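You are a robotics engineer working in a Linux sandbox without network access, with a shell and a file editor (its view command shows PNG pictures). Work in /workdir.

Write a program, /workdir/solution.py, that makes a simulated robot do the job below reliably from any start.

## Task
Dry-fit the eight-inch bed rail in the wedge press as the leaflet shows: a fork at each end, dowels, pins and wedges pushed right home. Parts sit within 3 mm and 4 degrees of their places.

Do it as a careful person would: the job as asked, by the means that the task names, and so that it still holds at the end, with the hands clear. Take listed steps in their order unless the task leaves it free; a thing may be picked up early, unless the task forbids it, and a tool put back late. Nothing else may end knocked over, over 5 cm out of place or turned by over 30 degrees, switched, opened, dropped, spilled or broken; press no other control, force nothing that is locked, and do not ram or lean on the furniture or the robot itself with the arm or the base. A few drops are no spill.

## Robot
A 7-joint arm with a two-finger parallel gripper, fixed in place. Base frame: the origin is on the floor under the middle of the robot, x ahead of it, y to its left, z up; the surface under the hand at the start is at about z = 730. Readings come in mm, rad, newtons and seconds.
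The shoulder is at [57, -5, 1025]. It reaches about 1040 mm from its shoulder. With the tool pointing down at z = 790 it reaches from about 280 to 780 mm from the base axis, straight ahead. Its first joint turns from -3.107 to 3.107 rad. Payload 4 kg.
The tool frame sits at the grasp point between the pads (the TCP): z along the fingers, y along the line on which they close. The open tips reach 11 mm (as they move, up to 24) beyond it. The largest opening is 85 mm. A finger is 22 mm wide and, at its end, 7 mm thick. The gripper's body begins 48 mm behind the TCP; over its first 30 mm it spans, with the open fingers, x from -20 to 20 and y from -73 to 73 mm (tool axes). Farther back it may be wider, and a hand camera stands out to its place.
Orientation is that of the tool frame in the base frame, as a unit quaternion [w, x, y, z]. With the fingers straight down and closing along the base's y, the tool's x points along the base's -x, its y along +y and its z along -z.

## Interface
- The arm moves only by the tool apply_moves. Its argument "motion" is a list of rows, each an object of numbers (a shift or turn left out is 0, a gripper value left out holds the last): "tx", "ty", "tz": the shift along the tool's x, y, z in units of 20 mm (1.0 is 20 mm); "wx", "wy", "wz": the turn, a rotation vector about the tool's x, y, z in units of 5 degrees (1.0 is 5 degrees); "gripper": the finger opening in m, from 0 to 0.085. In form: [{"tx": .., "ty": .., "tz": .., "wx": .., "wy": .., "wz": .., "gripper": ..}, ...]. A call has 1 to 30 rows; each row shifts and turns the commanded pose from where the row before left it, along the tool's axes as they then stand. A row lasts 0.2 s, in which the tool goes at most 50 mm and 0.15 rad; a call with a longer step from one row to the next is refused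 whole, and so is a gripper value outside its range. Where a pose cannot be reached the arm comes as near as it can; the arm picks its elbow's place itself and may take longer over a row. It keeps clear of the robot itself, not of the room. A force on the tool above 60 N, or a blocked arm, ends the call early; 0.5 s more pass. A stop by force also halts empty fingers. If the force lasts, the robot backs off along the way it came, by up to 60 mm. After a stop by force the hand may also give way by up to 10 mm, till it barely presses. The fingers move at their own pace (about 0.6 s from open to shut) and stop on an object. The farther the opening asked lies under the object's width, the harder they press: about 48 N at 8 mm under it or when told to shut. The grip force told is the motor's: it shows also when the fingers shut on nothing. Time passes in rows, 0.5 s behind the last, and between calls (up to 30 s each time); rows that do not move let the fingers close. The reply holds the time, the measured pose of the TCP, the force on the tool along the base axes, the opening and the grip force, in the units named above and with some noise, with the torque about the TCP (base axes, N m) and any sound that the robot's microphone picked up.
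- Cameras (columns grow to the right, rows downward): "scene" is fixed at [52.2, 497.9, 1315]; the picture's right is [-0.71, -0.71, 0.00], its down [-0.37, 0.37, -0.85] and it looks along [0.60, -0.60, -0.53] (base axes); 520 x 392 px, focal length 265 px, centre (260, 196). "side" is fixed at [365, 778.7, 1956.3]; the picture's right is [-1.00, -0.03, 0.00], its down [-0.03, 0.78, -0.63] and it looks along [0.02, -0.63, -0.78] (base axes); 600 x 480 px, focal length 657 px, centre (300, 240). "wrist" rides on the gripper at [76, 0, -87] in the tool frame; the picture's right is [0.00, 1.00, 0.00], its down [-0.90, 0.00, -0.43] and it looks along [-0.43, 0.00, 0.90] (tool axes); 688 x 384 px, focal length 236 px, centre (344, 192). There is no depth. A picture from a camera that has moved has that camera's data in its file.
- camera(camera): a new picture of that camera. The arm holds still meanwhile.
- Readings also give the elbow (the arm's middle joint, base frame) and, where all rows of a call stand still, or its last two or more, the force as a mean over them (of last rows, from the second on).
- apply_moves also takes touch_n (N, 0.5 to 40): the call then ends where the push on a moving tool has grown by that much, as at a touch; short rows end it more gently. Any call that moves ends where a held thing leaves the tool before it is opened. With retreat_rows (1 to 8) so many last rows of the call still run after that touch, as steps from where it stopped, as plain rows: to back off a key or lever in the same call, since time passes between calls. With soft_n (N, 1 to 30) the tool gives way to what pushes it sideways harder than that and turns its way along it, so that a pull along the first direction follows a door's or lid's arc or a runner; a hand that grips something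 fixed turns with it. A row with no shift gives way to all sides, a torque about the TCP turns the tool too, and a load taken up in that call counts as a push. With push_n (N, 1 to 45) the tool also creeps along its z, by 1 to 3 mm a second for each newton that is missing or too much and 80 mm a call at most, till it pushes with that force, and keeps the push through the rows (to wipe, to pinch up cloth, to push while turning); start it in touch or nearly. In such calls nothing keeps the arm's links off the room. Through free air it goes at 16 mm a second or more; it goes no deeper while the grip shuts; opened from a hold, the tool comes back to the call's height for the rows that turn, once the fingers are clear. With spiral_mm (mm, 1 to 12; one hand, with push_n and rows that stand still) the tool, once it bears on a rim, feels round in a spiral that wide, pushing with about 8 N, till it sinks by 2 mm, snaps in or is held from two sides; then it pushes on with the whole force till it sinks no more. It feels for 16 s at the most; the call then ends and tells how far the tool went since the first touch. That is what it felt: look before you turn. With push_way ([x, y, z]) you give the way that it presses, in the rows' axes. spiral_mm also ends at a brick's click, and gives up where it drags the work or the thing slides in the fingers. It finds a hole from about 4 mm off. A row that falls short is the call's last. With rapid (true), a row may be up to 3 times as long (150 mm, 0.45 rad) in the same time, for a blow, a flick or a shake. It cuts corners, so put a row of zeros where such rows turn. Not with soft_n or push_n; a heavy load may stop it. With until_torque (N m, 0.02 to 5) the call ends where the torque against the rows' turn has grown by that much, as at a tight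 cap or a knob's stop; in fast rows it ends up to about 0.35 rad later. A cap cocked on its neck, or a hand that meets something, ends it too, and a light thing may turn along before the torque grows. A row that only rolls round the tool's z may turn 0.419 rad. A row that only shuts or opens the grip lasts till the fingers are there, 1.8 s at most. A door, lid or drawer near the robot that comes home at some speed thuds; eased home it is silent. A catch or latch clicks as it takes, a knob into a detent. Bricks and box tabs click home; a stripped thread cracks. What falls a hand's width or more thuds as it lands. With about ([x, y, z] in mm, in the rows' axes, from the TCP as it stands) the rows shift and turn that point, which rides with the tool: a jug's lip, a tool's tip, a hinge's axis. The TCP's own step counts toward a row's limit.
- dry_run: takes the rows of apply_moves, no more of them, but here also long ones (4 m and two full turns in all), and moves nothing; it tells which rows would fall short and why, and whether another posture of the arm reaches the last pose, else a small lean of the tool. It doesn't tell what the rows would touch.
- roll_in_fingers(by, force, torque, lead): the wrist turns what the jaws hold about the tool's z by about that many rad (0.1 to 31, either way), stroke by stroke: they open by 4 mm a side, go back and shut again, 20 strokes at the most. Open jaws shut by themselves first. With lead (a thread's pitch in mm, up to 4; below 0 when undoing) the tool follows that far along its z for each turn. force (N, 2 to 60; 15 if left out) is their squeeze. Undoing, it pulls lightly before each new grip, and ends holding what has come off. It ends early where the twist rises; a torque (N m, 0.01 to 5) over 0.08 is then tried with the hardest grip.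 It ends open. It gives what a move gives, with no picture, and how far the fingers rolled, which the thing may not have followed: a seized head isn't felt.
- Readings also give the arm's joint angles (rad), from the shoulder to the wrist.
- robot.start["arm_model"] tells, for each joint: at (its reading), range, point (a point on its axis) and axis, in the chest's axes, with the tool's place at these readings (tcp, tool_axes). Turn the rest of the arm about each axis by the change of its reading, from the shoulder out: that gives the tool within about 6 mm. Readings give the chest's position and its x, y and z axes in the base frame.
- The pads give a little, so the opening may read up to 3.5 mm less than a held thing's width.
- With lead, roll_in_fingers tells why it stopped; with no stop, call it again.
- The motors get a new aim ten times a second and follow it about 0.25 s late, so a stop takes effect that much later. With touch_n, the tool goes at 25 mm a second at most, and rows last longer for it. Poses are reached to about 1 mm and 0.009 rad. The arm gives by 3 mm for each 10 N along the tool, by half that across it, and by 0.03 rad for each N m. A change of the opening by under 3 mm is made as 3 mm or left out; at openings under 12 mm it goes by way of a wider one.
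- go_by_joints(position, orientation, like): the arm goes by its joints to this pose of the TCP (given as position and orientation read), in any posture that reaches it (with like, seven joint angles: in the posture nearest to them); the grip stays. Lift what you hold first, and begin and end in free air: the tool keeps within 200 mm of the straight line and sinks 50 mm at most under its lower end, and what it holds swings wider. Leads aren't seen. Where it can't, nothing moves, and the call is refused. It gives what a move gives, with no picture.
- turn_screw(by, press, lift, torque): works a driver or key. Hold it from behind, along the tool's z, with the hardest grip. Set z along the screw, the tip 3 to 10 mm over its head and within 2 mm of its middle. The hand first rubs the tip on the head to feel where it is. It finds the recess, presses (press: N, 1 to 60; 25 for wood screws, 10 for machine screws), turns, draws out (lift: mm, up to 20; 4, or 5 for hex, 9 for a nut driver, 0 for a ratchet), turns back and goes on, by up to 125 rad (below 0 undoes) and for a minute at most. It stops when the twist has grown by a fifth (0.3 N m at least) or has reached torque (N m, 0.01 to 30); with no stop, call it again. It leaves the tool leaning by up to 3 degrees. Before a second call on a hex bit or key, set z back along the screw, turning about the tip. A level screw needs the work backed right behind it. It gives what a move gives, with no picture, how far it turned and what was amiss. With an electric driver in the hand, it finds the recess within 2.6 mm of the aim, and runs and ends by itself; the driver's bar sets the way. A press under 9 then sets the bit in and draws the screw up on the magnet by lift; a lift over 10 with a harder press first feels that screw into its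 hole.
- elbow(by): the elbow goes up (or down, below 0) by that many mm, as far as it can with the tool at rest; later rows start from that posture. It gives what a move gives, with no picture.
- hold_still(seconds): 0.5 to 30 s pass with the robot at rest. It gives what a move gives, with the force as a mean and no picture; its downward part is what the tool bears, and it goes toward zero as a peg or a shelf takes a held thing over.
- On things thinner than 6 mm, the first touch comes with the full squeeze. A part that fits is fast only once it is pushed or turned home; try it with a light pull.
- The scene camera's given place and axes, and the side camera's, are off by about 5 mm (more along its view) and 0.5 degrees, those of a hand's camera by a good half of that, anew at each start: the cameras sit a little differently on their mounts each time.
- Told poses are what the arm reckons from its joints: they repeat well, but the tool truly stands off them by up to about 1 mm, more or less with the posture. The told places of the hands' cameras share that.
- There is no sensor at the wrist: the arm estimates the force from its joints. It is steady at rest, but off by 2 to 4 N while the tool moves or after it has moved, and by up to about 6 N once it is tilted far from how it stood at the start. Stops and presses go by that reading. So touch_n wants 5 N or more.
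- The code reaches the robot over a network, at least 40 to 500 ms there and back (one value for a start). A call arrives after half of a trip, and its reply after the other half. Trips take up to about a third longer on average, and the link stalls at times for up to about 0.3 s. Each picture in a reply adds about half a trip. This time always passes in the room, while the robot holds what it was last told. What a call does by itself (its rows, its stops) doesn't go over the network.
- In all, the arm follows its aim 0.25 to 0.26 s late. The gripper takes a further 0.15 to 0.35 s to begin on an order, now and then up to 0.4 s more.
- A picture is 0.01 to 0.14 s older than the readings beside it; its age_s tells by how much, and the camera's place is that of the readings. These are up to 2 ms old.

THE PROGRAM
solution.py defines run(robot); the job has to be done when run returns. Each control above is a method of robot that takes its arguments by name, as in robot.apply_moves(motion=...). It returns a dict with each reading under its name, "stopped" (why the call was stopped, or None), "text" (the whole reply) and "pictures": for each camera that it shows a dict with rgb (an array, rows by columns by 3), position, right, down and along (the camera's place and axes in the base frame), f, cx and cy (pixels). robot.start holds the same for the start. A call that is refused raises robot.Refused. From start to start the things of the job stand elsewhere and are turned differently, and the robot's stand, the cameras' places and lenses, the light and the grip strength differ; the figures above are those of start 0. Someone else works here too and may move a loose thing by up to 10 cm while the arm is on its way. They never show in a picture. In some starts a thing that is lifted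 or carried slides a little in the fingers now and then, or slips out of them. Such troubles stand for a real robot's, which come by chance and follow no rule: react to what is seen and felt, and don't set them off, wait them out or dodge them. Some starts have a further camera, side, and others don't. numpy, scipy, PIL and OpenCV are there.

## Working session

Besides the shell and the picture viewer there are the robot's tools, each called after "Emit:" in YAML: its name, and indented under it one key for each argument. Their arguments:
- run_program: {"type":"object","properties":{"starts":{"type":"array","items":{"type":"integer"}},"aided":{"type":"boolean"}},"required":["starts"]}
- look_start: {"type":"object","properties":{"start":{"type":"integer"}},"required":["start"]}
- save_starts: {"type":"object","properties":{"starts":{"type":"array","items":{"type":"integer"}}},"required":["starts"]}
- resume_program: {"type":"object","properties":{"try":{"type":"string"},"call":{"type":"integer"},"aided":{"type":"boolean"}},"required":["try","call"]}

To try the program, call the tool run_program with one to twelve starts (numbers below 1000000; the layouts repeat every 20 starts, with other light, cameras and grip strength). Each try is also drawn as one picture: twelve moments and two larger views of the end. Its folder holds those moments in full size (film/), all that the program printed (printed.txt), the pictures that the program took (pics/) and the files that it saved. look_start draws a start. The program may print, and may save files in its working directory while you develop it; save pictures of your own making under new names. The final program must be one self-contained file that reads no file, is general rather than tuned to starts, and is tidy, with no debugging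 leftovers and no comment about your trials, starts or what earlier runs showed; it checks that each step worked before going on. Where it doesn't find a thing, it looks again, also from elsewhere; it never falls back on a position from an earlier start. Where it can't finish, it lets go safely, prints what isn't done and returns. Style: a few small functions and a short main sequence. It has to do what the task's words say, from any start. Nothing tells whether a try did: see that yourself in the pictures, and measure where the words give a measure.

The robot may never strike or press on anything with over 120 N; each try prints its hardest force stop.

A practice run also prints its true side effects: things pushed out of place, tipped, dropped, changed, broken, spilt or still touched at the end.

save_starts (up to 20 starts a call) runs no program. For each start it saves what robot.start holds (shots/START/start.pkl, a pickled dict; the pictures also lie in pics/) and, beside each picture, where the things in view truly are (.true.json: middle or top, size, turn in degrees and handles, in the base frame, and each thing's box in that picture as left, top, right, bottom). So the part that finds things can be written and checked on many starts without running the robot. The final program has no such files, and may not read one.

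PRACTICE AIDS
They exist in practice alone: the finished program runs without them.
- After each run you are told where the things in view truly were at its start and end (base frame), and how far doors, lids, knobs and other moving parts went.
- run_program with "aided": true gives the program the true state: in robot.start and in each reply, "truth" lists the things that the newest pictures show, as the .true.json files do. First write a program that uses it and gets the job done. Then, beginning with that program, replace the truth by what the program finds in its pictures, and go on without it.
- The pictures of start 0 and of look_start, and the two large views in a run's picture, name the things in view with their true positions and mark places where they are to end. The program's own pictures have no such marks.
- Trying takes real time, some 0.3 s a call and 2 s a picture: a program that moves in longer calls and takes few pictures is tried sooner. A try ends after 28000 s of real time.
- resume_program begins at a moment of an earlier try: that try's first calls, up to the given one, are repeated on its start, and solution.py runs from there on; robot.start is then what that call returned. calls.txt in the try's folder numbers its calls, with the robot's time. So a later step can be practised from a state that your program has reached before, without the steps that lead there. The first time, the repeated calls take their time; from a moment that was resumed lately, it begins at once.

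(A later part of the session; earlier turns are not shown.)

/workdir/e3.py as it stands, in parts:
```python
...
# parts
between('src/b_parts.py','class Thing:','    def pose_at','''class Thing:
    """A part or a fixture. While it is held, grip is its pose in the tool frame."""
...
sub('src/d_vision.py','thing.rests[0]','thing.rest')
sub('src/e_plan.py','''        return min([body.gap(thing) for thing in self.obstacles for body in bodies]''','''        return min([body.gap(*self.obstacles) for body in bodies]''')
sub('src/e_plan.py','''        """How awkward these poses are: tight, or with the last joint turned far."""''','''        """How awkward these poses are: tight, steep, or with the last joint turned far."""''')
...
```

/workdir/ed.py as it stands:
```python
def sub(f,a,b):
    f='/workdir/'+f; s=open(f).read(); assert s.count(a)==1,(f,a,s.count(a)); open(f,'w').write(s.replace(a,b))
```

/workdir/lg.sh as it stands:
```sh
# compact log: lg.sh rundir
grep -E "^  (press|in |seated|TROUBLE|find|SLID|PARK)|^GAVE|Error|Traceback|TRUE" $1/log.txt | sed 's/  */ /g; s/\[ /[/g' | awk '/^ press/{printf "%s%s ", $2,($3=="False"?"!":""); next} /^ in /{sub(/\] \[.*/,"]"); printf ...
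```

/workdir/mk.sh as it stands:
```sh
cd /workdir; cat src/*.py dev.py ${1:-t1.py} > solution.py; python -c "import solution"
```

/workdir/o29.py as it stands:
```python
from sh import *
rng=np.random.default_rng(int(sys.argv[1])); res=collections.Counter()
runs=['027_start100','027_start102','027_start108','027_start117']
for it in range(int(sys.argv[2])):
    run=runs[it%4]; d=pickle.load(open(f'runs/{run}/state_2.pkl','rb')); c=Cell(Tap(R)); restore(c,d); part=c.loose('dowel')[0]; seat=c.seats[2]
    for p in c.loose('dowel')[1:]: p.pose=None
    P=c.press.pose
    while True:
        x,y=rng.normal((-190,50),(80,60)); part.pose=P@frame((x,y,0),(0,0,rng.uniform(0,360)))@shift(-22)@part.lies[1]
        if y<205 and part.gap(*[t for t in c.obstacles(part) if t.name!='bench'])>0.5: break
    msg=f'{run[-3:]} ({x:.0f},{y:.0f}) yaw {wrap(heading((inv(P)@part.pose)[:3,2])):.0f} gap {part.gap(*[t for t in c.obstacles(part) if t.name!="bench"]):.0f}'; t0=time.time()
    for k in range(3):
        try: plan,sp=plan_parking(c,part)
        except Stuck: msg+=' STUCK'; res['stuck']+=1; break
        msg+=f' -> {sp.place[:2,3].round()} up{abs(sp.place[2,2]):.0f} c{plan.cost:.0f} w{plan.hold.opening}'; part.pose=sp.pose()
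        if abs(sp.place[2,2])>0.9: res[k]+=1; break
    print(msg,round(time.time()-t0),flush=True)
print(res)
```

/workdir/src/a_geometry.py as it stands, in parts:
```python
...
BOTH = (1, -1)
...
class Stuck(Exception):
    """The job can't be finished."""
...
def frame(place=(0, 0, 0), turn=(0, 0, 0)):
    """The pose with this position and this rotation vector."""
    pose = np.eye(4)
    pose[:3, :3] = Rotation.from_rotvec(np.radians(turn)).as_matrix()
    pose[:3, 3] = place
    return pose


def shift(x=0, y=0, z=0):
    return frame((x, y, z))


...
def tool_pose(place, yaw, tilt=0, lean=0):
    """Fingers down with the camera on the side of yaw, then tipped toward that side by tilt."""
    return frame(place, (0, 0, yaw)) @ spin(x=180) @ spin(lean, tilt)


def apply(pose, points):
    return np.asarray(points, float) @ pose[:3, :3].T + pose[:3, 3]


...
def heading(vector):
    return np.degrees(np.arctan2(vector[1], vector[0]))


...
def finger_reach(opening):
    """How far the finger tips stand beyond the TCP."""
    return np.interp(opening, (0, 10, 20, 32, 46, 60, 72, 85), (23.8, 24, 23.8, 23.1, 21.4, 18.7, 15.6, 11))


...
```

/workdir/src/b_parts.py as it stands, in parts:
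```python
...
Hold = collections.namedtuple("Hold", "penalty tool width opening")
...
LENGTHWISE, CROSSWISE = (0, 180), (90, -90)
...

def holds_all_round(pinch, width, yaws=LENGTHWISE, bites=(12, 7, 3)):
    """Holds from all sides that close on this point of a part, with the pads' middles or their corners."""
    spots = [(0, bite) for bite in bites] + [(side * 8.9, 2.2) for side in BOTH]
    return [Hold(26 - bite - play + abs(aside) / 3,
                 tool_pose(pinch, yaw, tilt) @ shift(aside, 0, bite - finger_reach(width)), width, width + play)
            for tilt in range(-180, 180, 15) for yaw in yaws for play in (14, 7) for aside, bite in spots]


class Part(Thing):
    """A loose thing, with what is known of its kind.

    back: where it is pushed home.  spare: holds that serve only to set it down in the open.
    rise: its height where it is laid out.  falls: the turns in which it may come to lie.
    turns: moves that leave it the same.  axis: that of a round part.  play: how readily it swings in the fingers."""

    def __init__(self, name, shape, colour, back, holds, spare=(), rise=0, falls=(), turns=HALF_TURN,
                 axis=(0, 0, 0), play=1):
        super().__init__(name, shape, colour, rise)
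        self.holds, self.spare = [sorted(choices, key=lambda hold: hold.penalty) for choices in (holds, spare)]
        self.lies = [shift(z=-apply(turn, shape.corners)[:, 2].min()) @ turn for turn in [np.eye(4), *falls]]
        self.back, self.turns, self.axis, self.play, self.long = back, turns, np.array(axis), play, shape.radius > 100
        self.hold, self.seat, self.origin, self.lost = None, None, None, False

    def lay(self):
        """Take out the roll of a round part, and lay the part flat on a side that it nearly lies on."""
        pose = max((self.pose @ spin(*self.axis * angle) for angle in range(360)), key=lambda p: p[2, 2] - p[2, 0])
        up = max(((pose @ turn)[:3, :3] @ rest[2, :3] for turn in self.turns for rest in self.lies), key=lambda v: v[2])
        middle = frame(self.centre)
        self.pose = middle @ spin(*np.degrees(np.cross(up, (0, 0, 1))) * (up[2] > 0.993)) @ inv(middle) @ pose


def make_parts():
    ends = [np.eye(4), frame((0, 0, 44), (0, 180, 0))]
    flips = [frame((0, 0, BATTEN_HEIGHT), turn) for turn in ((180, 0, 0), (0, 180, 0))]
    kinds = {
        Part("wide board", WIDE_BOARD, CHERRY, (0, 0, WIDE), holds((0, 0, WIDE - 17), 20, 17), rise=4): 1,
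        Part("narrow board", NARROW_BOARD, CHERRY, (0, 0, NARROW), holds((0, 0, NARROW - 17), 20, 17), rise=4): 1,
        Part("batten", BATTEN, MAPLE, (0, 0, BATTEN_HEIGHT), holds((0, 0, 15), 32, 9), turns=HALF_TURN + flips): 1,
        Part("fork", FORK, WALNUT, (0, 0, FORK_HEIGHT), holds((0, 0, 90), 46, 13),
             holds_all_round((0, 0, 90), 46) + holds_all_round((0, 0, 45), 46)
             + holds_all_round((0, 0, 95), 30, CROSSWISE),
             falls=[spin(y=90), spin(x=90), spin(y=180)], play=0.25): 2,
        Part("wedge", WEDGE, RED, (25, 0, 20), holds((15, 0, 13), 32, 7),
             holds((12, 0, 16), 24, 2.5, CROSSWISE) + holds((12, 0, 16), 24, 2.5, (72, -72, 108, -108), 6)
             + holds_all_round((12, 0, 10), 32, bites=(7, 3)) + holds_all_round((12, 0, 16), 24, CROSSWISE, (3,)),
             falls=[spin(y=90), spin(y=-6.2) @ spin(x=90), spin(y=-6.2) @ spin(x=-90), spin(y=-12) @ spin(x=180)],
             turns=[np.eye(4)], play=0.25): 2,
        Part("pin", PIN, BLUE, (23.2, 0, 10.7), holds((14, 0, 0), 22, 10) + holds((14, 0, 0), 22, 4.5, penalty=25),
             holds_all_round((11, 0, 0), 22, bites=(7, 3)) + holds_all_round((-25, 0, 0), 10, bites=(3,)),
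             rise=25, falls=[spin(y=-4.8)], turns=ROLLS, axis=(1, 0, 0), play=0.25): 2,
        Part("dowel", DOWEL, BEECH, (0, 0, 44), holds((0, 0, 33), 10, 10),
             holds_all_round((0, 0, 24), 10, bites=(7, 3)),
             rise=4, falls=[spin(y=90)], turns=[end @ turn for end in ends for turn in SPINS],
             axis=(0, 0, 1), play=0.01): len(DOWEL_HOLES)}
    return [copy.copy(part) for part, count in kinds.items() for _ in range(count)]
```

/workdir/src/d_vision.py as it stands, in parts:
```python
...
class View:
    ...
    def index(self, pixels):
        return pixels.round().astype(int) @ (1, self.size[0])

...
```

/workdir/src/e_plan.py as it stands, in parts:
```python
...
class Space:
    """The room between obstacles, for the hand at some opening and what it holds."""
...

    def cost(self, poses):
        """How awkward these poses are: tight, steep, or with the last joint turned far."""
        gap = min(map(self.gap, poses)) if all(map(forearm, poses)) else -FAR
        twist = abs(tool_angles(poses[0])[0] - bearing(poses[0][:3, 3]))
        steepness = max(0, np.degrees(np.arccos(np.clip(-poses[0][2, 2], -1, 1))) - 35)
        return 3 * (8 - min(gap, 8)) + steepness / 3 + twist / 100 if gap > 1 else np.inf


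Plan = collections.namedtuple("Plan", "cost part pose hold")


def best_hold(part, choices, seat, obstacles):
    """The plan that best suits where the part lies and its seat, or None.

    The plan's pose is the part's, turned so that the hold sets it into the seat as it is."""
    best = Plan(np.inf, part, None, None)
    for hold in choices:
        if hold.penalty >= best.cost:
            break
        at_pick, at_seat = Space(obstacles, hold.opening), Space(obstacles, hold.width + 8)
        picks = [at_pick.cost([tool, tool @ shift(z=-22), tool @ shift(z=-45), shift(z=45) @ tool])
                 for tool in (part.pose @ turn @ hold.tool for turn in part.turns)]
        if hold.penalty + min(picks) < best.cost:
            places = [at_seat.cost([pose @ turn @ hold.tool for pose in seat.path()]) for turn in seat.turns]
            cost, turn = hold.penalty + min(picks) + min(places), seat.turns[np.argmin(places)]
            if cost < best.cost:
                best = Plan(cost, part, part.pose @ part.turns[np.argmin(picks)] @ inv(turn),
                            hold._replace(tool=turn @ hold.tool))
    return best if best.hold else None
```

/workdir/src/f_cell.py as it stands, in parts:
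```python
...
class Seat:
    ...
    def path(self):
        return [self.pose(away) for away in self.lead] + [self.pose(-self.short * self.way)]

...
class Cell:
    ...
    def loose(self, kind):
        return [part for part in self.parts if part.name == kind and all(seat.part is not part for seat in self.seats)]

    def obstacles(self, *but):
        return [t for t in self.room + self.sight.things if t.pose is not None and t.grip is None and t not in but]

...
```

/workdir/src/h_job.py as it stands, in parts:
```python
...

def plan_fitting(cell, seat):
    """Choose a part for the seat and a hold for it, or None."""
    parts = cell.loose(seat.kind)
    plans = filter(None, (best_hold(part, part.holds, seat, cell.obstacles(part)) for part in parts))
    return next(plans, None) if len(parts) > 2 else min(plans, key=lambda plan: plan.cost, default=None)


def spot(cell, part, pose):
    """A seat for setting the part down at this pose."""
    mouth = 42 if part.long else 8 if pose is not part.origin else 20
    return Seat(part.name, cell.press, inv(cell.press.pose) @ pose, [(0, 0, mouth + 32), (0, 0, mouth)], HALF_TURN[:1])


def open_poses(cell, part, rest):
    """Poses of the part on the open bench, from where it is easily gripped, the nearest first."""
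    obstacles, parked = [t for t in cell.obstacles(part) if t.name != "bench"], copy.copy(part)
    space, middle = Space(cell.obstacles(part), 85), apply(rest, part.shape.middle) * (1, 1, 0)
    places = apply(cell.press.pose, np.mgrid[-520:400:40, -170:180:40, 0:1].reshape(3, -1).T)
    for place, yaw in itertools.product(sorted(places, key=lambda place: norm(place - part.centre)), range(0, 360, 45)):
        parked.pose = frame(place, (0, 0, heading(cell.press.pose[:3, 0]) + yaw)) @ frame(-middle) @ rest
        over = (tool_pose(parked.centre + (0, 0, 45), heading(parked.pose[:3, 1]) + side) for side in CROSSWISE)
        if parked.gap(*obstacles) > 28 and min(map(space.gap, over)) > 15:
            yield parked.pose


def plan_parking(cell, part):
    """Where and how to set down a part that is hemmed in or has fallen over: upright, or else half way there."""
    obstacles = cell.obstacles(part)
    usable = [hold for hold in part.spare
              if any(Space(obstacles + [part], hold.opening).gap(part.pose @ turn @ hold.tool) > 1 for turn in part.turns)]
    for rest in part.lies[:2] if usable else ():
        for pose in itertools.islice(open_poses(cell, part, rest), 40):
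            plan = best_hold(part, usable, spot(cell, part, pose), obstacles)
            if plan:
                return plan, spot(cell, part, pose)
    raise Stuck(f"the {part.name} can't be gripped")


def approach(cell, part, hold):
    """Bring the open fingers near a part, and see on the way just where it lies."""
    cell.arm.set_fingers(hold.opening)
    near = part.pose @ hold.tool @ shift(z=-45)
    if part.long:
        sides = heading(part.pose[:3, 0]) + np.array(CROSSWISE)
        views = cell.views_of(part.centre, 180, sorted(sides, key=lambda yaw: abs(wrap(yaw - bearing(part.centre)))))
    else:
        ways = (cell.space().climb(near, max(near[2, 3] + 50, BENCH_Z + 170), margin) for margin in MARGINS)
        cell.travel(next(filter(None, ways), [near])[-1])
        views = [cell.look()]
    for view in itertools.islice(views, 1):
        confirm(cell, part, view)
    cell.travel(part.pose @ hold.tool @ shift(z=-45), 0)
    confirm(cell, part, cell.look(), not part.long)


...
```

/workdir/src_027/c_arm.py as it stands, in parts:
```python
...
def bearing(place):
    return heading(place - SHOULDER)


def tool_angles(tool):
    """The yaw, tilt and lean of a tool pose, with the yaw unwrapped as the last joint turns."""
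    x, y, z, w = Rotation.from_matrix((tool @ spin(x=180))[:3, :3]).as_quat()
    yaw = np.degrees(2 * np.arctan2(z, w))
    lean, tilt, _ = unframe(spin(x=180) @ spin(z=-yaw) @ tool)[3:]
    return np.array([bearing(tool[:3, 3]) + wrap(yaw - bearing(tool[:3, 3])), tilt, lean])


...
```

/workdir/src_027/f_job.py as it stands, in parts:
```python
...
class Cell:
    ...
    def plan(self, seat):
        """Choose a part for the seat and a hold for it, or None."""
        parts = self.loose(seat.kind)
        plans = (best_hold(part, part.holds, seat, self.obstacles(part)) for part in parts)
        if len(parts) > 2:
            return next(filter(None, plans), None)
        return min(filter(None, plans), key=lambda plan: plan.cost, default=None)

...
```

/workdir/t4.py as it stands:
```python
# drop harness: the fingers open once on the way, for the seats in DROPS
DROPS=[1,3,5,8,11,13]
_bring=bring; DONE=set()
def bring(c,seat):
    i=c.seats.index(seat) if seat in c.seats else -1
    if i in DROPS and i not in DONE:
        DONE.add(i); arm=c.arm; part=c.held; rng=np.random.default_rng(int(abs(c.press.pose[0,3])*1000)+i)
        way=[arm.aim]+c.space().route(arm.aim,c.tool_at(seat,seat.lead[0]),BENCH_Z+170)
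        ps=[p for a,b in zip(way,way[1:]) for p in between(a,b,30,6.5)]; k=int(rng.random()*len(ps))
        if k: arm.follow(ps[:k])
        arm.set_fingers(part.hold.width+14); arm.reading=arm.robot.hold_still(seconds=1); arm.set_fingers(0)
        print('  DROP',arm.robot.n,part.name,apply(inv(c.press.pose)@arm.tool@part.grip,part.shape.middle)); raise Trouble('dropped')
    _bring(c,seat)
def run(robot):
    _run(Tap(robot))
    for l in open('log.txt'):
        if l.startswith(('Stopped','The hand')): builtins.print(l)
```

```bash
cd /workdir; cat > e5.py <<'E'
from ed import sub
def between(f,a,b,new):
    f='/workdir/'+f; s=open(f).read(); i=s.index(a); j=s.index(b,i) if b else len(s); open(f,'w').write(s[:i]+new+s[j:])
between('src/e_plan.py','    def cost(',None,'''    def cost(self, poses):
        """How awkward these poses are: tight, steep, or with the last joint turned far."""
        steepness, gap = np.degrees(np.arccos(np.clip(-poses[0][2, 2], -1, 1))), 8
        for pose in poses:
            gap = min(gap, self.gap(pose)) if steepness < 65 else 0
            if gap <= 1:
                return np.inf
        twist = abs(tool_angles(poses[0])[0] - bearing(poses[0][:3, 3]))
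        return 3 * (8 - gap) + max(0, steepness - 35) / 3 + twist / 100


Plan = collections.namedtuple("Plan", "cost part pose hold")


def grasps(part, choices, obstacles):
    """Plans for picking the part up with those of the holds that there is room for."""
    for hold in choices:
        space, poses = Space(obstacles, hold.opening), [part.pose @ turn for turn in part.turns]
        costs = [space.cost([tool, tool @ shift(z=-22), tool @ shift(z=-45), shift(z=45) @ tool])
                 for tool in poses @ hold.tool]
        if min(costs) < np.inf:
            yield Plan(hold.penalty + min(costs), part, poses[np.argmin(costs)], hold)


def best_plan(picks, seat, obstacles):
    """The one of these plans that best suits the seat too, or None.

    Its pose is the part's, turned so that the hold sets it into the seat as it is."""
    best = Plan(np.inf, None, None, None)
    for cost, part, pose, hold in picks:
        if hold.penalty >= best.cost:
            break
        for turn in seat.turns if cost < best.cost else ():
            total = cost + Space(obstacles, hold.width + 8).cost([on @ turn @ hold.tool for on in seat.path()[::-1]])
            if total < best.cost:
                best = Plan(total, part, pose @ inv(turn), hold._replace(tool=turn @ hold.tool))
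    return best if best.part else None
''')
between('src/h_job.py','def plan_fitting','def spot','''def plan_fitting(cell, seat):
    """Choose a part for the seat and a hold for it, or None."""
    parts = cell.loose(seat.kind)
    plans = filter(None, (best_plan(grasps(part, part.holds, cell.obstacles(part)), seat, cell.obstacles(part))
                          for part in parts))
    return next(plans, None) if len(parts) > 2 else min(plans, key=lambda plan: plan.cost, default=None)


''')
between('src/h_job.py','    usable = [','    raise Stuck','''    picks = [plan for plan in grasps(part, part.spare, obstacles)
             if Space([part], plan.hold.opening).gap(plan.pose @ plan.hold.tool) > 1]
    for rest in part.lies[:2] if picks else ():
        fitting = [plan for plan in picks if (rest @ plan.hold.tool)[2, 2] < -0.42]
        places = [spot(cell, part, pose) for pose in itertools.islice(open_poses(cell, part, rest), 32)]
        plans = [(plan, place) for place in places if (plan := best_plan(fitting, place, obstacles))]
        if plans:
            return min(plans, key=lambda choice: choice[0].cost)
''')
E
python e5.py; (timeout 400 python o29.py 1 24 > a.txt 2>&1 &); timeout 400 python o29.py 0 24; sleep 5; cat a.txt
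```

```text
100 (-376,37) yaw -97 gap 3 STUCK 3
102 (-242,42) yaw -24 gap 3 -> [ -96. -146.] up0 c47 w24 -> [ -64. -114.] up0 c45 w24 -> [ -64. -114.] up0 c45 w24 20
108 (-215,137) yaw -136 gap 20 -> [ -80. -152.] up0 c45 w24 -> [ -80. -152.] up0 c45 w24 -> [ -80. -152.] up0 c45 w24 21
117 (-293,74) yaw 162 gap 3 -> [  24. -146.] up0 c45 w24 -> [  24. -146.] up0 c45 w24 -> [  24. -146.] up0 c45 w24 22
100 (-225,-20) yaw 33 gap 5 STUCK 4
102 (-230,70) yaw -118 gap 18 -> [ -64. -114.] up0 c46 w24 -> [ -64. -114.] up0 c45 w24 -> [ -64. -114.] up0 c45 w24 22
108 (-144,159) yaw -2 gap 5 STUCK 4
117 (-243,106) yaw -87 gap 12 -> [ -16. -146.] up0 c46 w24 -> [  16. -114.] up0 c45 w24 -> [  16. -114.] up0 c45 w24 22
100 (-220,-15) yaw -104 gap 9 STUCK 5
102 (-140,85) yaw -98 gap 7 STUCK 5
108 (-170,112) yaw -40 gap 30 -> [ -80. -152.] up0 c45 w24 -> [ -80. -152.] up0 c45 w24 -> [ -80. -152.] up0 c45 w24 25
117 (-237,-30) yaw 84 gap 19 STUCK 2
100 (-247,87) yaw -139 gap 11 -> [-520.  110.] up1 c44 w24 7
102 (-156,72) yaw 16 gap 7 STUCK 6
108 (-213,55) yaw -107 gap 8 STUCK 4
117 (-231,49) yaw -49 gap 12 -> [ 144. -114.] up0 c47 w24 -> [  16. -114.] up0 c45 w24 -> [  16. -114.] up0 c45 w24 20
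100 (-232,36) yaw -49 gap 11 -> [ -80. -152.] up0 c47 w24 -> [ -80. -108.] up0 c45 w24 -> [ -80. -108.] up0 c45 w24 23
102 (-58,105) yaw 66 gap 22 -> [  96. -146.] up0 c45 w24 -> [ 136. -146.] up0 c45 w24 -> [ 176. -146.] up0 c45 w24 22
108 (-186,105) yaw -120 gap 23 -> [ -80. -152.] up0 c46 w24 -> [ -80. -152.] up0 c45 w24 -> [ -80. -152.] up0 c45 w24 18
117 (-228,133) yaw -171 gap 4 -> [  16. -114.] up0 c45 w24 -> [  16. -114.] up0 c45 w24 -> [  16. -114.] up0 c45 w24 23
100 (-228,-67) yaw -7 gap 7 STUCK 3
102 (-228,85) yaw 70 gap 25 -> [-498.  110.] up0 c45 w24 -> [-498.  150.] up0 c45 w24 -> [-498.  150.] up0 c45 w24 20
108 (-239,-46) yaw -14 gap 15 -> [ -80. -152.] up0 c45 w24 -> [ -80. -152.] up0 c45 w24 -> [ -80. -152.] up0 c45 w24 16
117 (-179,189) yaw 170 gap 11 -> [  96. -114.] up0 c58 w17 -> [  24. -146.] up0 c45 w24 -> [  24. -146.] up0 c45 w24 20
Counter({'stuck': 9, 0: 1})
100 (-233,85) yaw -162 gap 18 -> [-480.  150.] up1 c46 w24 6
102 (-249,40) yaw 109 gap 5 STUCK 4
108 (-253,35) yaw -90 gap 3 STUCK 3
117 (-212,128) yaw -7 gap 11 -> [  96. -114.] up0 c49 w24 -> [  24. -146.] up0 c45 w24 -> [  24. -146.] up0 c45 w24 19
100 (-407,-63) yaw -165 gap 5 STUCK 2
102 (-224,63) yaw -11 gap 3 -> [-440.  150.] up1 c45 w24 7
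108 (-220,173) yaw -30 gap 8 -> [ -80. -152.] up0 c45 w24 -> [ -80. -152.] up0 c45 w24 -> [ -80. -152.] up0 c45 w24 22
117 (-245,46) yaw -58 gap 10 STUCK 3
100 (-231,86) yaw -114 gap 23 -> [-536.   54.] up0 c45 w24 -> [-520.  150.] up1 c44 w24 11
102 (-230,103) yaw -52 gap 14 -> [-480.  150.] up1 c40 w24 8
108 (-215,53) yaw -128 gap 5 STUCK 4
117 (-227,64) yaw -70 gap 14 -> [360.  30.] up1 c40 w24 5
100 (-322,65) yaw 174 gap 5 STUCK 4
102 (-241,50) yaw 114 gap 13 STUCK 4
108 (-153,103) yaw 143 gap 19 -> [ -80. -170.] up1 c42 w24 8
117 (-370,42) yaw 137 gap 3 STUCK 2
100 (-304,70) yaw 155 gap 7 STUCK 5
102 (-245,59) yaw -85 gap 9 STUCK 5
108 (-247,78) yaw 164 gap 14 -> [ -80. -152.] up0 c46 w24 -> [ -80. -152.] up0 c45 w24 -> [ -80. -152.] up0 c45 w24 20
117 (-387,87) yaw 132 gap 9 STUCK 2
100 (-270,-25) yaw 102 gap 1 -> [ -80. -108.] up0 c50 w24 -> [ -80. -108.] up0 c45 w24 -> [ -80. -108.] up0 c45 w24 22
102 (-194,81) yaw 106 gap 4 -> [ -96. -146.] up0 c47 w24 -> [ -64. -114.] up0 c45 w24 -> [ -64. -114.] up0 c45 w24 23
108 (-208,76) yaw 54 gap 9 STUCK 4
117 (-361,50) yaw -110 gap 8 STUCK 2
Counter({'stuck': 13, 0: 5, 1: 1})
```

```bash
cd /workdir; cat > e6.py <<'E'
from ed import sub
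def between(f,a,b,new):
    f='/workdir/'+f; s=open(f).read(); i=s.index(a); j=s.index(b,i) if b else len(s); open(f,'w').write(s[:i]+new+s[j:])
between('src/b_parts.py','def holds_all_round','class Part','''def holds_all_round(pinch, width, turn=(0, 0, 0), bites=(7, 3)):
    """Holds from all sides that close on this point along the turned y, with the pads' middles or their corners."""
    spots = [(0, bite) for bite in bites] + [(side * 8.9, 2.2) for side in BOTH]
    return [Hold(24 - bite - play + abs(aside) / 3, frame(pinch, turn) @ tool_pose((0, 0, 0), yaw, tilt)
                 @ shift(aside, 0, bite - finger_reach(width)), width, width + play)
            for tilt in range(-180, 180, 15) for yaw in LENGTHWISE for play in (12, 5) for aside, bite in spots]


''')
sub('src/b_parts.py','''holds_all_round((0, 0, 90), 46) + holds_all_round((0, 0, 45), 46)
             + holds_all_round((0, 0, 95), 30, CROSSWISE),''','''holds_all_round((0, 0, 90), 46, bites=(12, 5)) + holds_all_round((0, 0, 45), 46, bites=(12, 5))
             + holds_all_round((0, 0, 95), 30, (0, 0, 90), (12, 5)),''')
sub('src/b_parts.py','holds_all_round((12, 0, 10), 32, bites=(7, 3)) + holds_all_round((12, 0, 16), 24, CROSSWISE, (3,))','holds_all_round((12, 0, 10), 32) + holds_all_round((12, 0, 16), 24, (0, 0, 90), (3,))')
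sub('src/b_parts.py','holds_all_round((11, 0, 0), 22, bites=(7, 3)) +','holds_all_round((11, 0, 0), 22) +')
sub('src/b_parts.py','holds_all_round((0, 0, 24), 10, bites=(7, 3)),','''holds_all_round((0, 0, 24), 10, bites=(3,)) + holds_all_round((0, 0, 37), 10, bites=(3,))
             + holds_all_round((0, 0, 22), 44, (90, 0, 0), (3,)),''')
between('src/h_job.py','        places = [spot(','    raise Stuck','''        places = (spot(cell, part, pose) for pose in open_poses(cell, part, rest)) if fitting else ()
        plans = ((plan, place) for place in places if (plan := best_plan(fitting, place, obstacles)))
        if best := min(itertools.islice(plans, 12), key=lambda choice: choice[0].cost, default=None):
            return best
''')
sub('src/h_job.py','np.mgrid[-520:400:40, -170:180:40, 0:1]','np.mgrid[-520:400:50, -170:180:40, 0:1]')
E
python e6.py; (timeout 560 python o29.py 1 24 > a.txt 2>&1 &); timeout 560 python o29.py 0 24; sleep 5; cat a.txt
```

```text
100 (-376,37) yaw -97 gap 3 STUCK 10
102 (-242,42) yaw -24 gap 3 -> [ -86. -146.] up0 c47 w22 -> [-470.  150.] up1 c50 w22 25
108 (-215,137) yaw -136 gap 20 -> [  30. -130.] up1 c41 w22 19
117 (-293,74) yaw 162 gap 3 -> [  14. -146.] up0 c46 w22 -> [  58. -130.] up0 c36 w56 -> [ 108. -130.] up0 c36 w56 31
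100 (-225,-20) yaw 33 gap 5 -> [-520.  150.] up1 c42 w22 17
102 (-230,70) yaw -118 gap 18 -> [-470.  128.] up0 c40 w56 -> [-470.  150.] up1 c42 w22 26
108 (-144,159) yaw -2 gap 5 -> [ -92. -130.] up0 c36 w56 -> [  30. -130.] up1 c42 w22 23
117 (-243,106) yaw -87 gap 12 -> [  58. -130.] up0 c36 w56 -> [ 108. -130.] up0 c36 w56 -> [-420.  150.] up1 c42 w22 35
100 (-220,-15) yaw -104 gap 9 STUCK 17
102 (-140,85) yaw -98 gap 7 STUCK 18
108 (-170,112) yaw -40 gap 30 -> [  80. -170.] up1 c40 w22 15
117 (-237,-30) yaw 84 gap 19 STUCK 9
100 (-247,87) yaw -139 gap 11 -> [-420.  150.] up1 c41 w22 21
102 (-156,72) yaw 16 gap 7 STUCK 13
108 (-213,55) yaw -107 gap 8 -> [ -92. -130.] up0 c40 w56 -> [  30. -130.] up1 c42 w22 30
117 (-231,49) yaw -49 gap 12 -> [  64. -114.] up0 c47 w22 -> [-420.  150.] up1 c42 w22 17
100 (-232,36) yaw -49 gap 11 -> [ -86. -146.] up0 c47 w22 -> [ -92. -130.] up0 c37 w56 -> [ 180. -130.] up1 c42 w22 42
102 (-58,105) yaw 66 gap 22 -> [ -42. -130.] up0 c37 w56 -> [ -42. -130.] up0 c36 w56 -> [ -42. -130.] up0 c36 w56 37
108 (-186,105) yaw -120 gap 23 -> [ -92. -130.] up0 c36 w56 -> [  30. -130.] up1 c42 w22 32
117 (-228,133) yaw -171 gap 4 -> [-420.  150.] up1 c45 w22 11
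100 (-228,-67) yaw -7 gap 7 -> [  -4. -114.] up0 c57 w15 -> [ -42. -130.] up0 c37 w56 -> [ 180. -130.] up1 c42 w22 34
102 (-228,85) yaw 70 gap 25 -> [ -92. -130.] up0 c36 w56 -> [ 230. -130.] up1 c41 w22 29
108 (-239,-46) yaw -14 gap 15 -> [ -70. -108.] up0 c46 w22 -> [ -48. -170.] up0 c36 w56 -> [  30. -130.] up1 c42 w22 33
100 (-233,85) yaw -162 gap 18 -> [-520.  150.] up1 c42 w22 21
102 (-249,40) yaw 109 gap 5 -> [ -92. -130.] up0 c42 w56 -> [ 230. -130.] up1 c41 w22 24
108 (-253,35) yaw -90 gap 3 -> [ -92. -130.] up0 c45 w56 -> [  30. -130.] up1 c42 w22 22
117 (-212,128) yaw -7 gap 11 -> [-420.  150.] up1 c47 w15 11
100 (-407,-63) yaw -165 gap 5 STUCK 7
102 (-224,63) yaw -11 gap 3 -> [-470.  150.] up1 c41 w22 13
108 (-220,173) yaw -30 gap 8 -> [  80. -170.] up1 c40 w22 13
117 (-245,46) yaw -58 gap 10 -> [402.  30.] up0 c58 w15 -> [-420.  150.] up1 c41 w22 16
100 (-231,86) yaw -114 gap 23 -> [-454.  134.] up0 c37 w56 -> [-420.  150.] up1 c40 w22 34
102 (-230,103) yaw -52 gap 14 -> [-520.  150.] up1 c40 w22 21
108 (-215,53) yaw -128 gap 5 -> [ -92. -130.] up0 c40 w56 -> [  30. -130.] up1 c42 w22 28
117 (-227,64) yaw -70 gap 14 -> [380.  30.] up1 c40 w22 12
100 (-322,65) yaw 174 gap 5 STUCK 12
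102 (-241,50) yaw 114 gap 13 -> [ -92. -130.] up0 c39 w56 -> [ 230. -130.] up1 c41 w22 24
108 (-153,103) yaw 143 gap 19 -> [ 30. 110.] up1 c40 w22 14
117 (-370,42) yaw 137 gap 3 STUCK 4
100 (-304,70) yaw 155 gap 7 STUCK 11
102 (-245,59) yaw -85 gap 9 -> [ -92. -130.] up0 c37 w56 -> [ 230. -130.] up1 c41 w22 29
108 (-247,78) yaw 164 gap 14 -> [ -92. -130.] up0 c37 w56 -> [  30. -130.] up1 c42 w22 25
117 (-387,87) yaw 132 gap 9 -> [  58. -130.] up0 c39 w56 -> [ 108. -130.] up0 c36 w56 -> [-420.  150.] up1 c42 w22 24
100 (-270,-25) yaw 102 gap 1 -> [ -54. -114.] up0 c45 w22 -> [ -92. -130.] up0 c37 w56 -> [ 180. -130.] up1 c42 w22 38
102 (-194,81) yaw 106 gap 4 -> [ -86. -146.] up0 c47 w22 -> [-470.  150.] up1 c50 w22 29
108 (-208,76) yaw 54 gap 9 -> [  8. 110.] up0 c40 w56 -> [ 30. 110.] up1 c40 w22 31
117 (-361,50) yaw -110 gap 8 STUCK 8
Counter({1: 10, 0: 7, 'stuck': 5, 2: 2})
```

```bash
cd /workdir; cat > e7.py <<'E'
from ed import sub
def between(f,a,b,new):
    f='/workdir/'+f; s=open(f).read(); i=s.index(a); j=s.index(b,i) if b else len(s); open(f,'w').write(s[:i]+new+s[j:])
sub('src/b_parts.py','turn=(0, 0, 0), bites=(7, 3)):','turn=(0, 0, 0), bites=(7, 3), penalty=0):')
sub('src/b_parts.py','Hold(24 - bite - play','Hold(penalty + 24 - bite - play')
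sub('src/b_parts.py','(90, 0, 0), (3,)),','(90, 0, 0), (3,), 20),')
between('src/h_job.py','def open_poses','def approach','''def open_poses(part, rest, press, obstacles):
    """Poses of the part on the open bench, from where it is easily gripped, the nearest first."""
    space, parked, middle = Space(obstacles, 85), copy.copy(part), apply(rest, part.shape.middle) * (1, 1, 0)
    places = apply(press.pose, np.mgrid[-520:400:50, -170:180:40, 0:1].reshape(3, -1).T)
    for place, yaw in itertools.product(sorted(places, key=lambda place: norm(place - part.centre)), range(0, 360, 45)):
        parked.pose = frame(place, (0, 0, heading(press.pose[:3, 0]) + yaw)) @ frame(-middle) @ rest
        over = (tool_pose(parked.centre + (0, 0, 45), heading(parked.pose[:3, 1]) + side) for side in CROSSWISE)
        if parked.gap(*[t for t in obstacles if t.name != "bench"]) > 28 and min(map(space.gap, over)) > 15:
            yield parked.pose


def parkings(cell, part, rest, obstacles):
    """Plans and places for setting the part down in the open in this way."""
    choices = [hold for hold in part.spare if (rest @ hold.tool)[2, 2] < -0.42]
    picks = [plan for plan in grasps(part, choices, obstacles)
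             if Space([part], plan.hold.opening).gap(plan.pose @ plan.hold.tool) > 1]
    for pose in open_poses(part, rest, cell.press, obstacles) if picks else ():
        if plan := best_plan(picks, spot(cell, part, pose), obstacles):
            yield plan, spot(cell, part, pose)


def plan_parking(cell, part):
    """How and where to set down a part that is hemmed in or has fallen: upright, or so that it can be set upright."""
    obstacles, parked = cell.obstacles(part), copy.copy(part)
    upright = list(itertools.islice(parkings(cell, part, part.lies[0], obstacles), 12))
    if upright:
        return min(upright, key=lambda choice: choice[0].cost)
    for plan, place in itertools.islice(parkings(cell, part, part.lies[1], obstacles), 100) if part.spare else ():
        parked.pose = place.pose()
        if any(parkings(cell, parked, part.lies[0], obstacles)):
            return plan, place
    raise Stuck(f"the {part.name} can't be gripped")


''')
E
python e7.py; (timeout 560 python o29.py 1 20 > a.txt 2>&1 &); timeout 560 python o29.py 0 20; sleep 5; cat a.txt
```

```text
100 (-376,37) yaw -97 gap 3 STUCK 6
102 (-242,42) yaw -24 gap 3 -> [-42. 110.] up0 c48 w22 -> [ 30. 110.] up1 c40 w22 19
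108 (-215,137) yaw -136 gap 20 -> [  30. -130.] up1 c41 w22 3
117 (-293,74) yaw 162 gap 3 -> [   8. -130.] up0 c46 w22 -> [380.  30.] up1 c40 w22 9
100 (-225,-20) yaw 33 gap 5 -> [-520.  150.] up1 c42 w22 3
102 (-230,70) yaw -118 gap 18 -> [-42. 110.] up0 c46 w22 -> [ 30. 110.] up1 c40 w22 21
108 (-144,159) yaw -2 gap 5 -> [  8. 110.] up0 c57 w56 -> [ 30. 110.] up1 c40 w22 18
117 (-243,106) yaw -87 gap 12 -> [   8. -130.] up0 c47 w22 -> [380.  30.] up1 c40 w22 11
100 (-220,-15) yaw -104 gap 9 STUCK 9
102 (-140,85) yaw -98 gap 7 STUCK 9
108 (-170,112) yaw -40 gap 30 -> [  80. -170.] up1 c40 w22 6
117 (-237,-30) yaw 84 gap 19 STUCK 4
100 (-247,87) yaw -139 gap 11 -> [-420.  150.] up1 c41 w22 3
102 (-156,72) yaw 16 gap 7 STUCK 9
108 (-213,55) yaw -107 gap 8 -> [-136. -146.] up0 c60 w56 -> [  30. -170.] up1 c58 w22 13
117 (-231,49) yaw -49 gap 12 -> [   8. -130.] up0 c49 w22 -> [380.  30.] up1 c40 w22 9
100 (-232,36) yaw -49 gap 11 -> [ -92. -130.] up0 c48 w22 -> [ 180. -130.] up1 c42 w22 16
102 (-58,105) yaw 66 gap 22 -> [-42. 110.] up0 c46 w22 -> [ 30. 110.] up1 c40 w22 21
108 (-186,105) yaw -120 gap 23 -> [  8. 110.] up0 c47 w22 -> [ 30. 110.] up1 c40 w22 21
117 (-228,133) yaw -171 gap 4 -> [-420.  150.] up1 c45 w22 3
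Counter({1: 10, 'stuck': 5, 0: 5})
100 (-233,85) yaw -162 gap 18 -> [-520.  150.] up1 c42 w22 4
102 (-249,40) yaw 109 gap 5 -> [-42. 110.] up0 c62 w56 -> [ 30. 110.] up1 c40 w22 19
108 (-253,35) yaw -90 gap 3 -> [-136. -146.] up0 c66 w56 -> [  30. -170.] up1 c58 w22 12
117 (-212,128) yaw -7 gap 11 -> [-420.  150.] up1 c47 w15 3
100 (-407,-63) yaw -165 gap 5 STUCK 5
102 (-224,63) yaw -11 gap 3 -> [-470.  150.] up1 c41 w22 6
108 (-220,173) yaw -30 gap 8 -> [  80. -170.] up1 c40 w22 6
117 (-245,46) yaw -58 gap 10 -> [  52. -130.] up0 c58 w15 -> [380.  30.] up1 c40 w22 9
100 (-231,86) yaw -114 gap 23 -> [-486.  126.] up0 c46 w22 -> [-420.  150.] up1 c41 w22 16
102 (-230,103) yaw -52 gap 14 -> [-520.  150.] up1 c40 w22 5
108 (-215,53) yaw -128 gap 5 -> [-136. -146.] up0 c61 w56 -> [  30. -170.] up1 c58 w22 13
117 (-227,64) yaw -70 gap 14 -> [380.  30.] up1 c40 w22 4
100 (-322,65) yaw 174 gap 5 STUCK 7
102 (-241,50) yaw 114 gap 13 -> [-42. 110.] up0 c58 w15 -> [ 30. 110.] up1 c40 w22 16
108 (-153,103) yaw 143 gap 19 -> [ 30. 110.] up1 c40 w22 5
117 (-370,42) yaw 137 gap 3 STUCK 3
100 (-304,70) yaw 155 gap 7 STUCK 7
102 (-245,59) yaw -85 gap 9 -> [-42. 110.] up0 c48 w22 -> [ 30. 110.] up1 c40 w22 20
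108 (-247,78) yaw 164 gap 14 -> [-136. -146.] up0 c46 w22 -> [  30. -170.] up1 c58 w22 13
117 (-387,87) yaw 132 gap 9 -> [   8. -130.] up0 c59 w56 -> [380.  30.] up1 c40 w22 8
Counter({1: 9, 0: 7, 'stuck': 4})
```

```bash
cd /workdir; sed -i 's/^DROPS=.*/DROPS=[1,2,3]/' t4.py; cat >> t4.py <<'E'
_c2=complete
def complete(c,s):
    if c.seats.index(s)>max(DROPS)+3: raise Stuck('harness end')
    _c2(c,s)
E
sed -i 's/find|SLID|PARK)/find|SLID|PARK|DROP)|^Stopped|^   (flat|tumbled)/' lg.sh; sh mk.sh t4.py; tail -22 solution.py | head -30
```

```text
_run=run
# drop harness: the fingers open once on the way, for the seats in DROPS
DROPS=[1,2,3]
_bring=bring; DONE=set()
def bring(c,seat):
    i=c.seats.index(seat) if seat in c.seats else -1
    if i in DROPS and i not in DONE:
        DONE.add(i); arm=c.arm; part=c.held; rng=np.random.default_rng(int(abs(c.press.pose[0,3])*1000)+i)
        way=[arm.aim]+c.space().route(arm.aim,c.tool_at(seat,seat.lead[0]),BENCH_Z+170)
        ps=[p for a,b in zip(way,way[1:]) for p in between(a,b,30,6.5)]; k=int(rng.random()*len(ps))
        if k: arm.follow(ps[:k])
        arm.set_fingers(part.hold.width+14); arm.reading=arm.robot.hold_still(seconds=1); arm.set_fingers(0)
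        print('  DROP',arm.robot.n,part.name,apply(inv(c.press.pose)@arm.tool@part.grip,part.shape.middle)); raise Trouble('dropped')
    _bring(c,seat)
def run(robot):
    _run(Tap(robot))
    for l in open('log.txt'):
        if l.startswith(('Stopped','The hand')): builtins.print(l)
_c2=complete
def complete(c,s):
    if c.seats.index(s)>max(DROPS)+3: raise Stuck('harness end')
    _c2(c,s)
```

Emit:
run_program:
  starts: [126,127,130,133]
  aided: true

```text
start 126: the program ran to its end; ended at 769 s after 391 calls; force stops 1, the hardest at 60 N; side effects: none; picture: runs/029_start126/film.png
truly, at the start (base frame, mm): wide cherry board middle [495.0, 396.0, 805.0], turned 0.0 degrees; narrow cherry board middle [495.0, 324.0, 773.0], turned 0.0 degrees; shouldered batten middle [319.0, 33.0, 741.0], turned -91.0 degrees; walnut fork middle [365.0, -391.0, 782.0], turned -94.0 degrees; steel pin middle [495.0, -244.0, 755.0], turned -90.0 degrees; red wedge middle [410.0, 22.0, 740.0], turned 91.0 degrees; walnut fork middle [485.0, -386.0, 782.0], turned -72.0 degrees; steel pin middle [495.0, -297.0, 755.0], turned -90.0 degrees; red wedge middle [403.0, -131.0, 740.0], turned -125.0 degrees; fluted dowel middle [348.0, -246.0, 756.0], turned -90.0 degrees; fluted dowel middle [348.0, -290.0, 756.0], turned -90.0 degrees; fluted dowel middle [348.0, -334.0, 756.0], turned -90.0 degrees; fluted dowel middle [392.0, -246.0, 756.0], turned -90.0 degrees; fluted dowel middle [392.0, -290.0, 756.0], turned -90.0 degrees; fluted dowel middle [392.0, -334.0, 756.0], turned -90.0 degrees
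truly, at the end (base frame, mm): wide cherry board middle [517.0, 36.0, 815.0], turned 90.0 degrees; narrow cherry board middle [495.0, 324.0, 773.0], turned 0.0 degrees; shouldered batten middle [319.0, 33.0, 741.0], turned -91.0 degrees; walnut fork middle [365.0, -391.0, 782.0], turned -94.0 degrees; steel pin middle [495.0, -244.0, 755.0], turned -90.0 degrees; red wedge middle [410.0, 22.0, 740.0], turned 91.0 degrees; walnut fork middle [485.0, -386.0, 782.0], turned -72.0 degrees; steel pin middle [495.0, -297.0, 755.0], turned -90.0 degrees; red wedge middle [403.0, -131.0, 740.0], turned -125.0 degrees; fluted dowel middle [517.0, -84.0, 881.0], turned -76.0 degrees; fluted dowel middle [761.0, 100.0, 735.0], turned -21.0 degrees; fluted dowel middle [517.0, 108.0, 881.0], turned -90.0 degrees; fluted dowel middle [517.0, 156.0, 881.0], turned -35.0 degrees; fluted dowel middle [517.0, -36.0, 881.0], turned 29.0 degrees; fluted dowel middle [517.0, 12.0, 881.0], turned 90.0 degrees
Stopped: the dowel can't be gripped. Not fitted: dowel, narrow board, fork, fork, batten, pin, pin, wedge, wedge.

start 127: the program ran to its end; ended at 7 s after 3 calls; force stops 0; side effects: none; picture: runs/029_start127/film.png
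truly, at the start (base frame, mm): wide cherry board middle [445.0, 346.0, 805.0], turned 0.0 degrees; narrow cherry board middle [445.0, 274.0, 773.0], turned 0.0 degrees; shouldered batten middle [289.0, -13.0, 741.0], turned -86.0 degrees; walnut fork middle [404.0, -446.0, 782.0], turned -108.0 degrees; steel pin middle [445.0, -294.0, 755.0], turned -90.0 degrees; red wedge middle [378.0, 71.0, 740.0], turned 123.0 degrees; walnut fork middle [474.0, -461.0, 782.0], turned -102.0 degrees; steel pin middle [445.0, -347.0, 755.0], turned -90.0 degrees; red wedge middle [360.0, -153.0, 740.0], turned -82.0 degrees; fluted dowel middle [298.0, -296.0, 756.0], turned -90.0 degrees; fluted dowel middle [298.0, -340.0, 756.0], turned -90.0 degrees; fluted dowel middle [298.0, -384.0, 756.0], turned -90.0 degrees; fluted dowel middle [342.0, -296.0, 756.0], turned -90.0 degrees; fluted dowel middle [342.0, -340.0, 756.0], turned -90.0 degrees; fluted dowel middle [342.0, -384.0, 756.0], turned -90.0 degrees
truly, at the end (base frame, mm): wide cherry board middle [445.0, 346.0, 805.0], turned 0.0 degrees; narrow cherry board middle [445.0, 274.0, 773.0], turned 0.0 degrees; shouldered batten middle [289.0, -13.0, 741.0], turned -86.0 degrees; walnut fork middle [404.0, -446.0, 782.0], turned -108.0 degrees; steel pin middle [445.0, -294.0, 755.0], turned -90.0 degrees; red wedge middle [378.0, 71.0, 740.0], turned 123.0 degrees; walnut fork middle [474.0, -461.0, 782.0], turned -102.0 degrees; steel pin middle [445.0, -347.0, 755.0], turned -90.0 degrees; red wedge middle [360.0, -153.0, 740.0], turned -82.0 degrees; fluted dowel middle [298.0, -296.0, 756.0], turned -90.0 degrees; fluted dowel middle [298.0, -340.0, 756.0], turned -90.0 degrees; fluted dowel middle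 [298.0, -384.0, 756.0], turned -90.0 degrees; fluted dowel middle [342.0, -296.0, 756.0], turned -90.0 degrees; fluted dowel middle [342.0, -340.0, 756.0], turned -90.0 degrees; fluted dowel middle [342.0, -384.0, 756.0], turned -90.0 degrees
Stopped: the arm was stopped on its way: None. Not fitted: wide board, dowel, dowel, dowel, dowel, dowel, dowel, narrow board, fork, fork, batten, pin, pin, wedge, wedge.

start 130: the program ran to its end; ended at 847 s after 378 calls; force stops 0; side effects: none; picture: runs/029_start130/film.png
truly, at the start (base frame, mm): wide cherry board middle [395.0, 246.0, 805.0], turned 0.0 degrees; narrow cherry board middle [395.0, 174.0, 773.0], turned 0.0 degrees; shouldered batten middle [254.0, -129.0, 741.0], turned -89.0 degrees; walnut fork middle [314.0, -547.0, 782.0], turned -75.0 degrees; steel pin middle [395.0, -394.0, 755.0], turned -90.0 degrees; red wedge middle [323.0, -63.0, 740.0], turned -115.0 degrees; walnut fork middle [420.0, -541.0, 782.0], turned -84.0 degrees; steel pin middle [395.0, -447.0, 755.0], turned -90.0 degrees; red wedge middle [323.0, -279.0, 740.0], turned 117.0 degrees; fluted dowel middle [248.0, -396.0, 756.0], turned -90.0 degrees; fluted dowel middle [248.0, -440.0, 756.0], turned -90.0 degrees; fluted dowel middle [248.0, -484.0, 756.0], turned -90.0 degrees; fluted dowel middle [292.0, -396.0, 756.0], turned -90.0 degrees; fluted dowel middle [292.0, -440.0, 756.0], turned -90.0 degrees; fluted dowel middle [292.0, -484.0, 756.0], turned -90.0 degrees
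truly, at the end (base frame, mm): wide cherry board middle [417.0, -115.0, 815.0], turned -90.0 degrees; narrow cherry board middle [395.0, 174.0, 773.0], turned 0.0 degrees; shouldered batten middle [254.0, -129.0, 741.0], turned -89.0 degrees; walnut fork middle [314.0, -547.0, 782.0], turned -75.0 degrees; steel pin middle [395.0, -394.0, 755.0], turned -90.0 degrees; red wedge middle [323.0, -63.0, 740.0], turned -115.0 degrees; walnut fork middle [420.0, -541.0, 782.0], turned -84.0 degrees; steel pin middle [395.0, -447.0, 755.0], turned -90.0 degrees; red wedge middle [323.0, -279.0, 740.0], turned 117.0 degrees; fluted dowel middle [241.0, -361.0, 735.0], turned 121.0 degrees; fluted dowel middle [584.0, 157.0, 735.0], turned 118.0 degrees; fluted dowel middle [417.0, -186.0, 881.0], turned 118.0 degrees; fluted dowel middle [417.0, 5.0, 881.0], turned 179.0 degrees; fluted dowel middle [417.0, -42.0, 881.0], turned -161.0 degrees
Stopped: the dowel can't be gripped. Not fitted: dowel, dowel, narrow board, fork, fork, batten, pin, pin, wedge, wedge.

start 133: the program ran to its end; ended at 869 s after 383 calls; force stops 0; side effects: none; picture: runs/029_start133/film.png
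truly, at the start (base frame, mm): wide cherry board middle [445.0, 296.0, 805.0], turned 0.0 degrees; narrow cherry board middle [445.0, 224.0, 773.0], turned 0.0 degrees; shouldered batten middle [304.0, -29.0, 741.0], turned -88.0 degrees; walnut fork middle [433.0, -501.0, 782.0], turned -107.0 degrees; steel pin middle [445.0, -344.0, 755.0], turned -90.0 degrees; red wedge middle [369.0, -131.0, 740.0], turned -74.0 degrees; walnut fork middle [498.0, -449.0, 782.0], turned -14.0 degrees; steel pin middle [445.0, -397.0, 755.0], turned -90.0 degrees; red wedge middle [379.0, -242.0, 740.0], turned 66.0 degrees; fluted dowel middle [298.0, -346.0, 756.0], turned -90.0 degrees; fluted dowel middle [298.0, -390.0, 756.0], turned -90.0 degrees; fluted dowel middle [298.0, -434.0, 756.0], turned -90.0 degrees; fluted dowel middle [342.0, -346.0, 756.0], turned -90.0 degrees; fluted dowel middle [342.0, -390.0, 756.0], turned -90.0 degrees; fluted dowel middle [342.0, -434.0, 756.0], turned -90.0 degrees
truly, at the end (base frame, mm): wide cherry board middle [467.0, -66.0, 815.0], turned -90.0 degrees; narrow cherry board middle [445.0, 224.0, 773.0], turned 0.0 degrees; shouldered batten middle [304.0, -29.0, 741.0], turned -88.0 degrees; walnut fork middle [433.0, -501.0, 782.0], turned -107.0 degrees; steel pin middle [445.0, -343.0, 755.0], turned -90.0 degrees; red wedge middle [369.0, -131.0, 740.0], turned -74.0 degrees; walnut fork middle [498.0, -449.0, 782.0], turned -14.0 degrees; steel pin middle [445.0, -397.0, 755.0], turned -90.0 degrees; red wedge middle [379.0, -242.0, 740.0], turned 66.0 degrees; fluted dowel middle [318.0, -535.0, 735.0], turned -90.0 degrees; fluted dowel middle [467.0, -186.0, 881.0], turned -6.0 degrees; fluted dowel middle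 [467.0, 54.0, 881.0], turned 113.0 degrees; fluted dowel middle [374.0, -329.0, 735.0], turned 143.0 degrees; fluted dowel middle [424.0, -275.0, 746.0], turned -114.0 degrees; fluted dowel middle [380.0, -361.0, 735.0], turned -21.0 degrees; rail leaflet middle [646.0, -496.0, 863.0], turned -90.0 degrees
Stopped: the dowel doesn't go home. Not fitted: dowel, dowel, dowel, dowel, narrow board, fork, fork, batten, pin, pin, wedge, wedge.

The hand is not clear: the arm was stopped on its way: stopped in row 5: the arm was blocked; the commanded pose is now the measured one.
```

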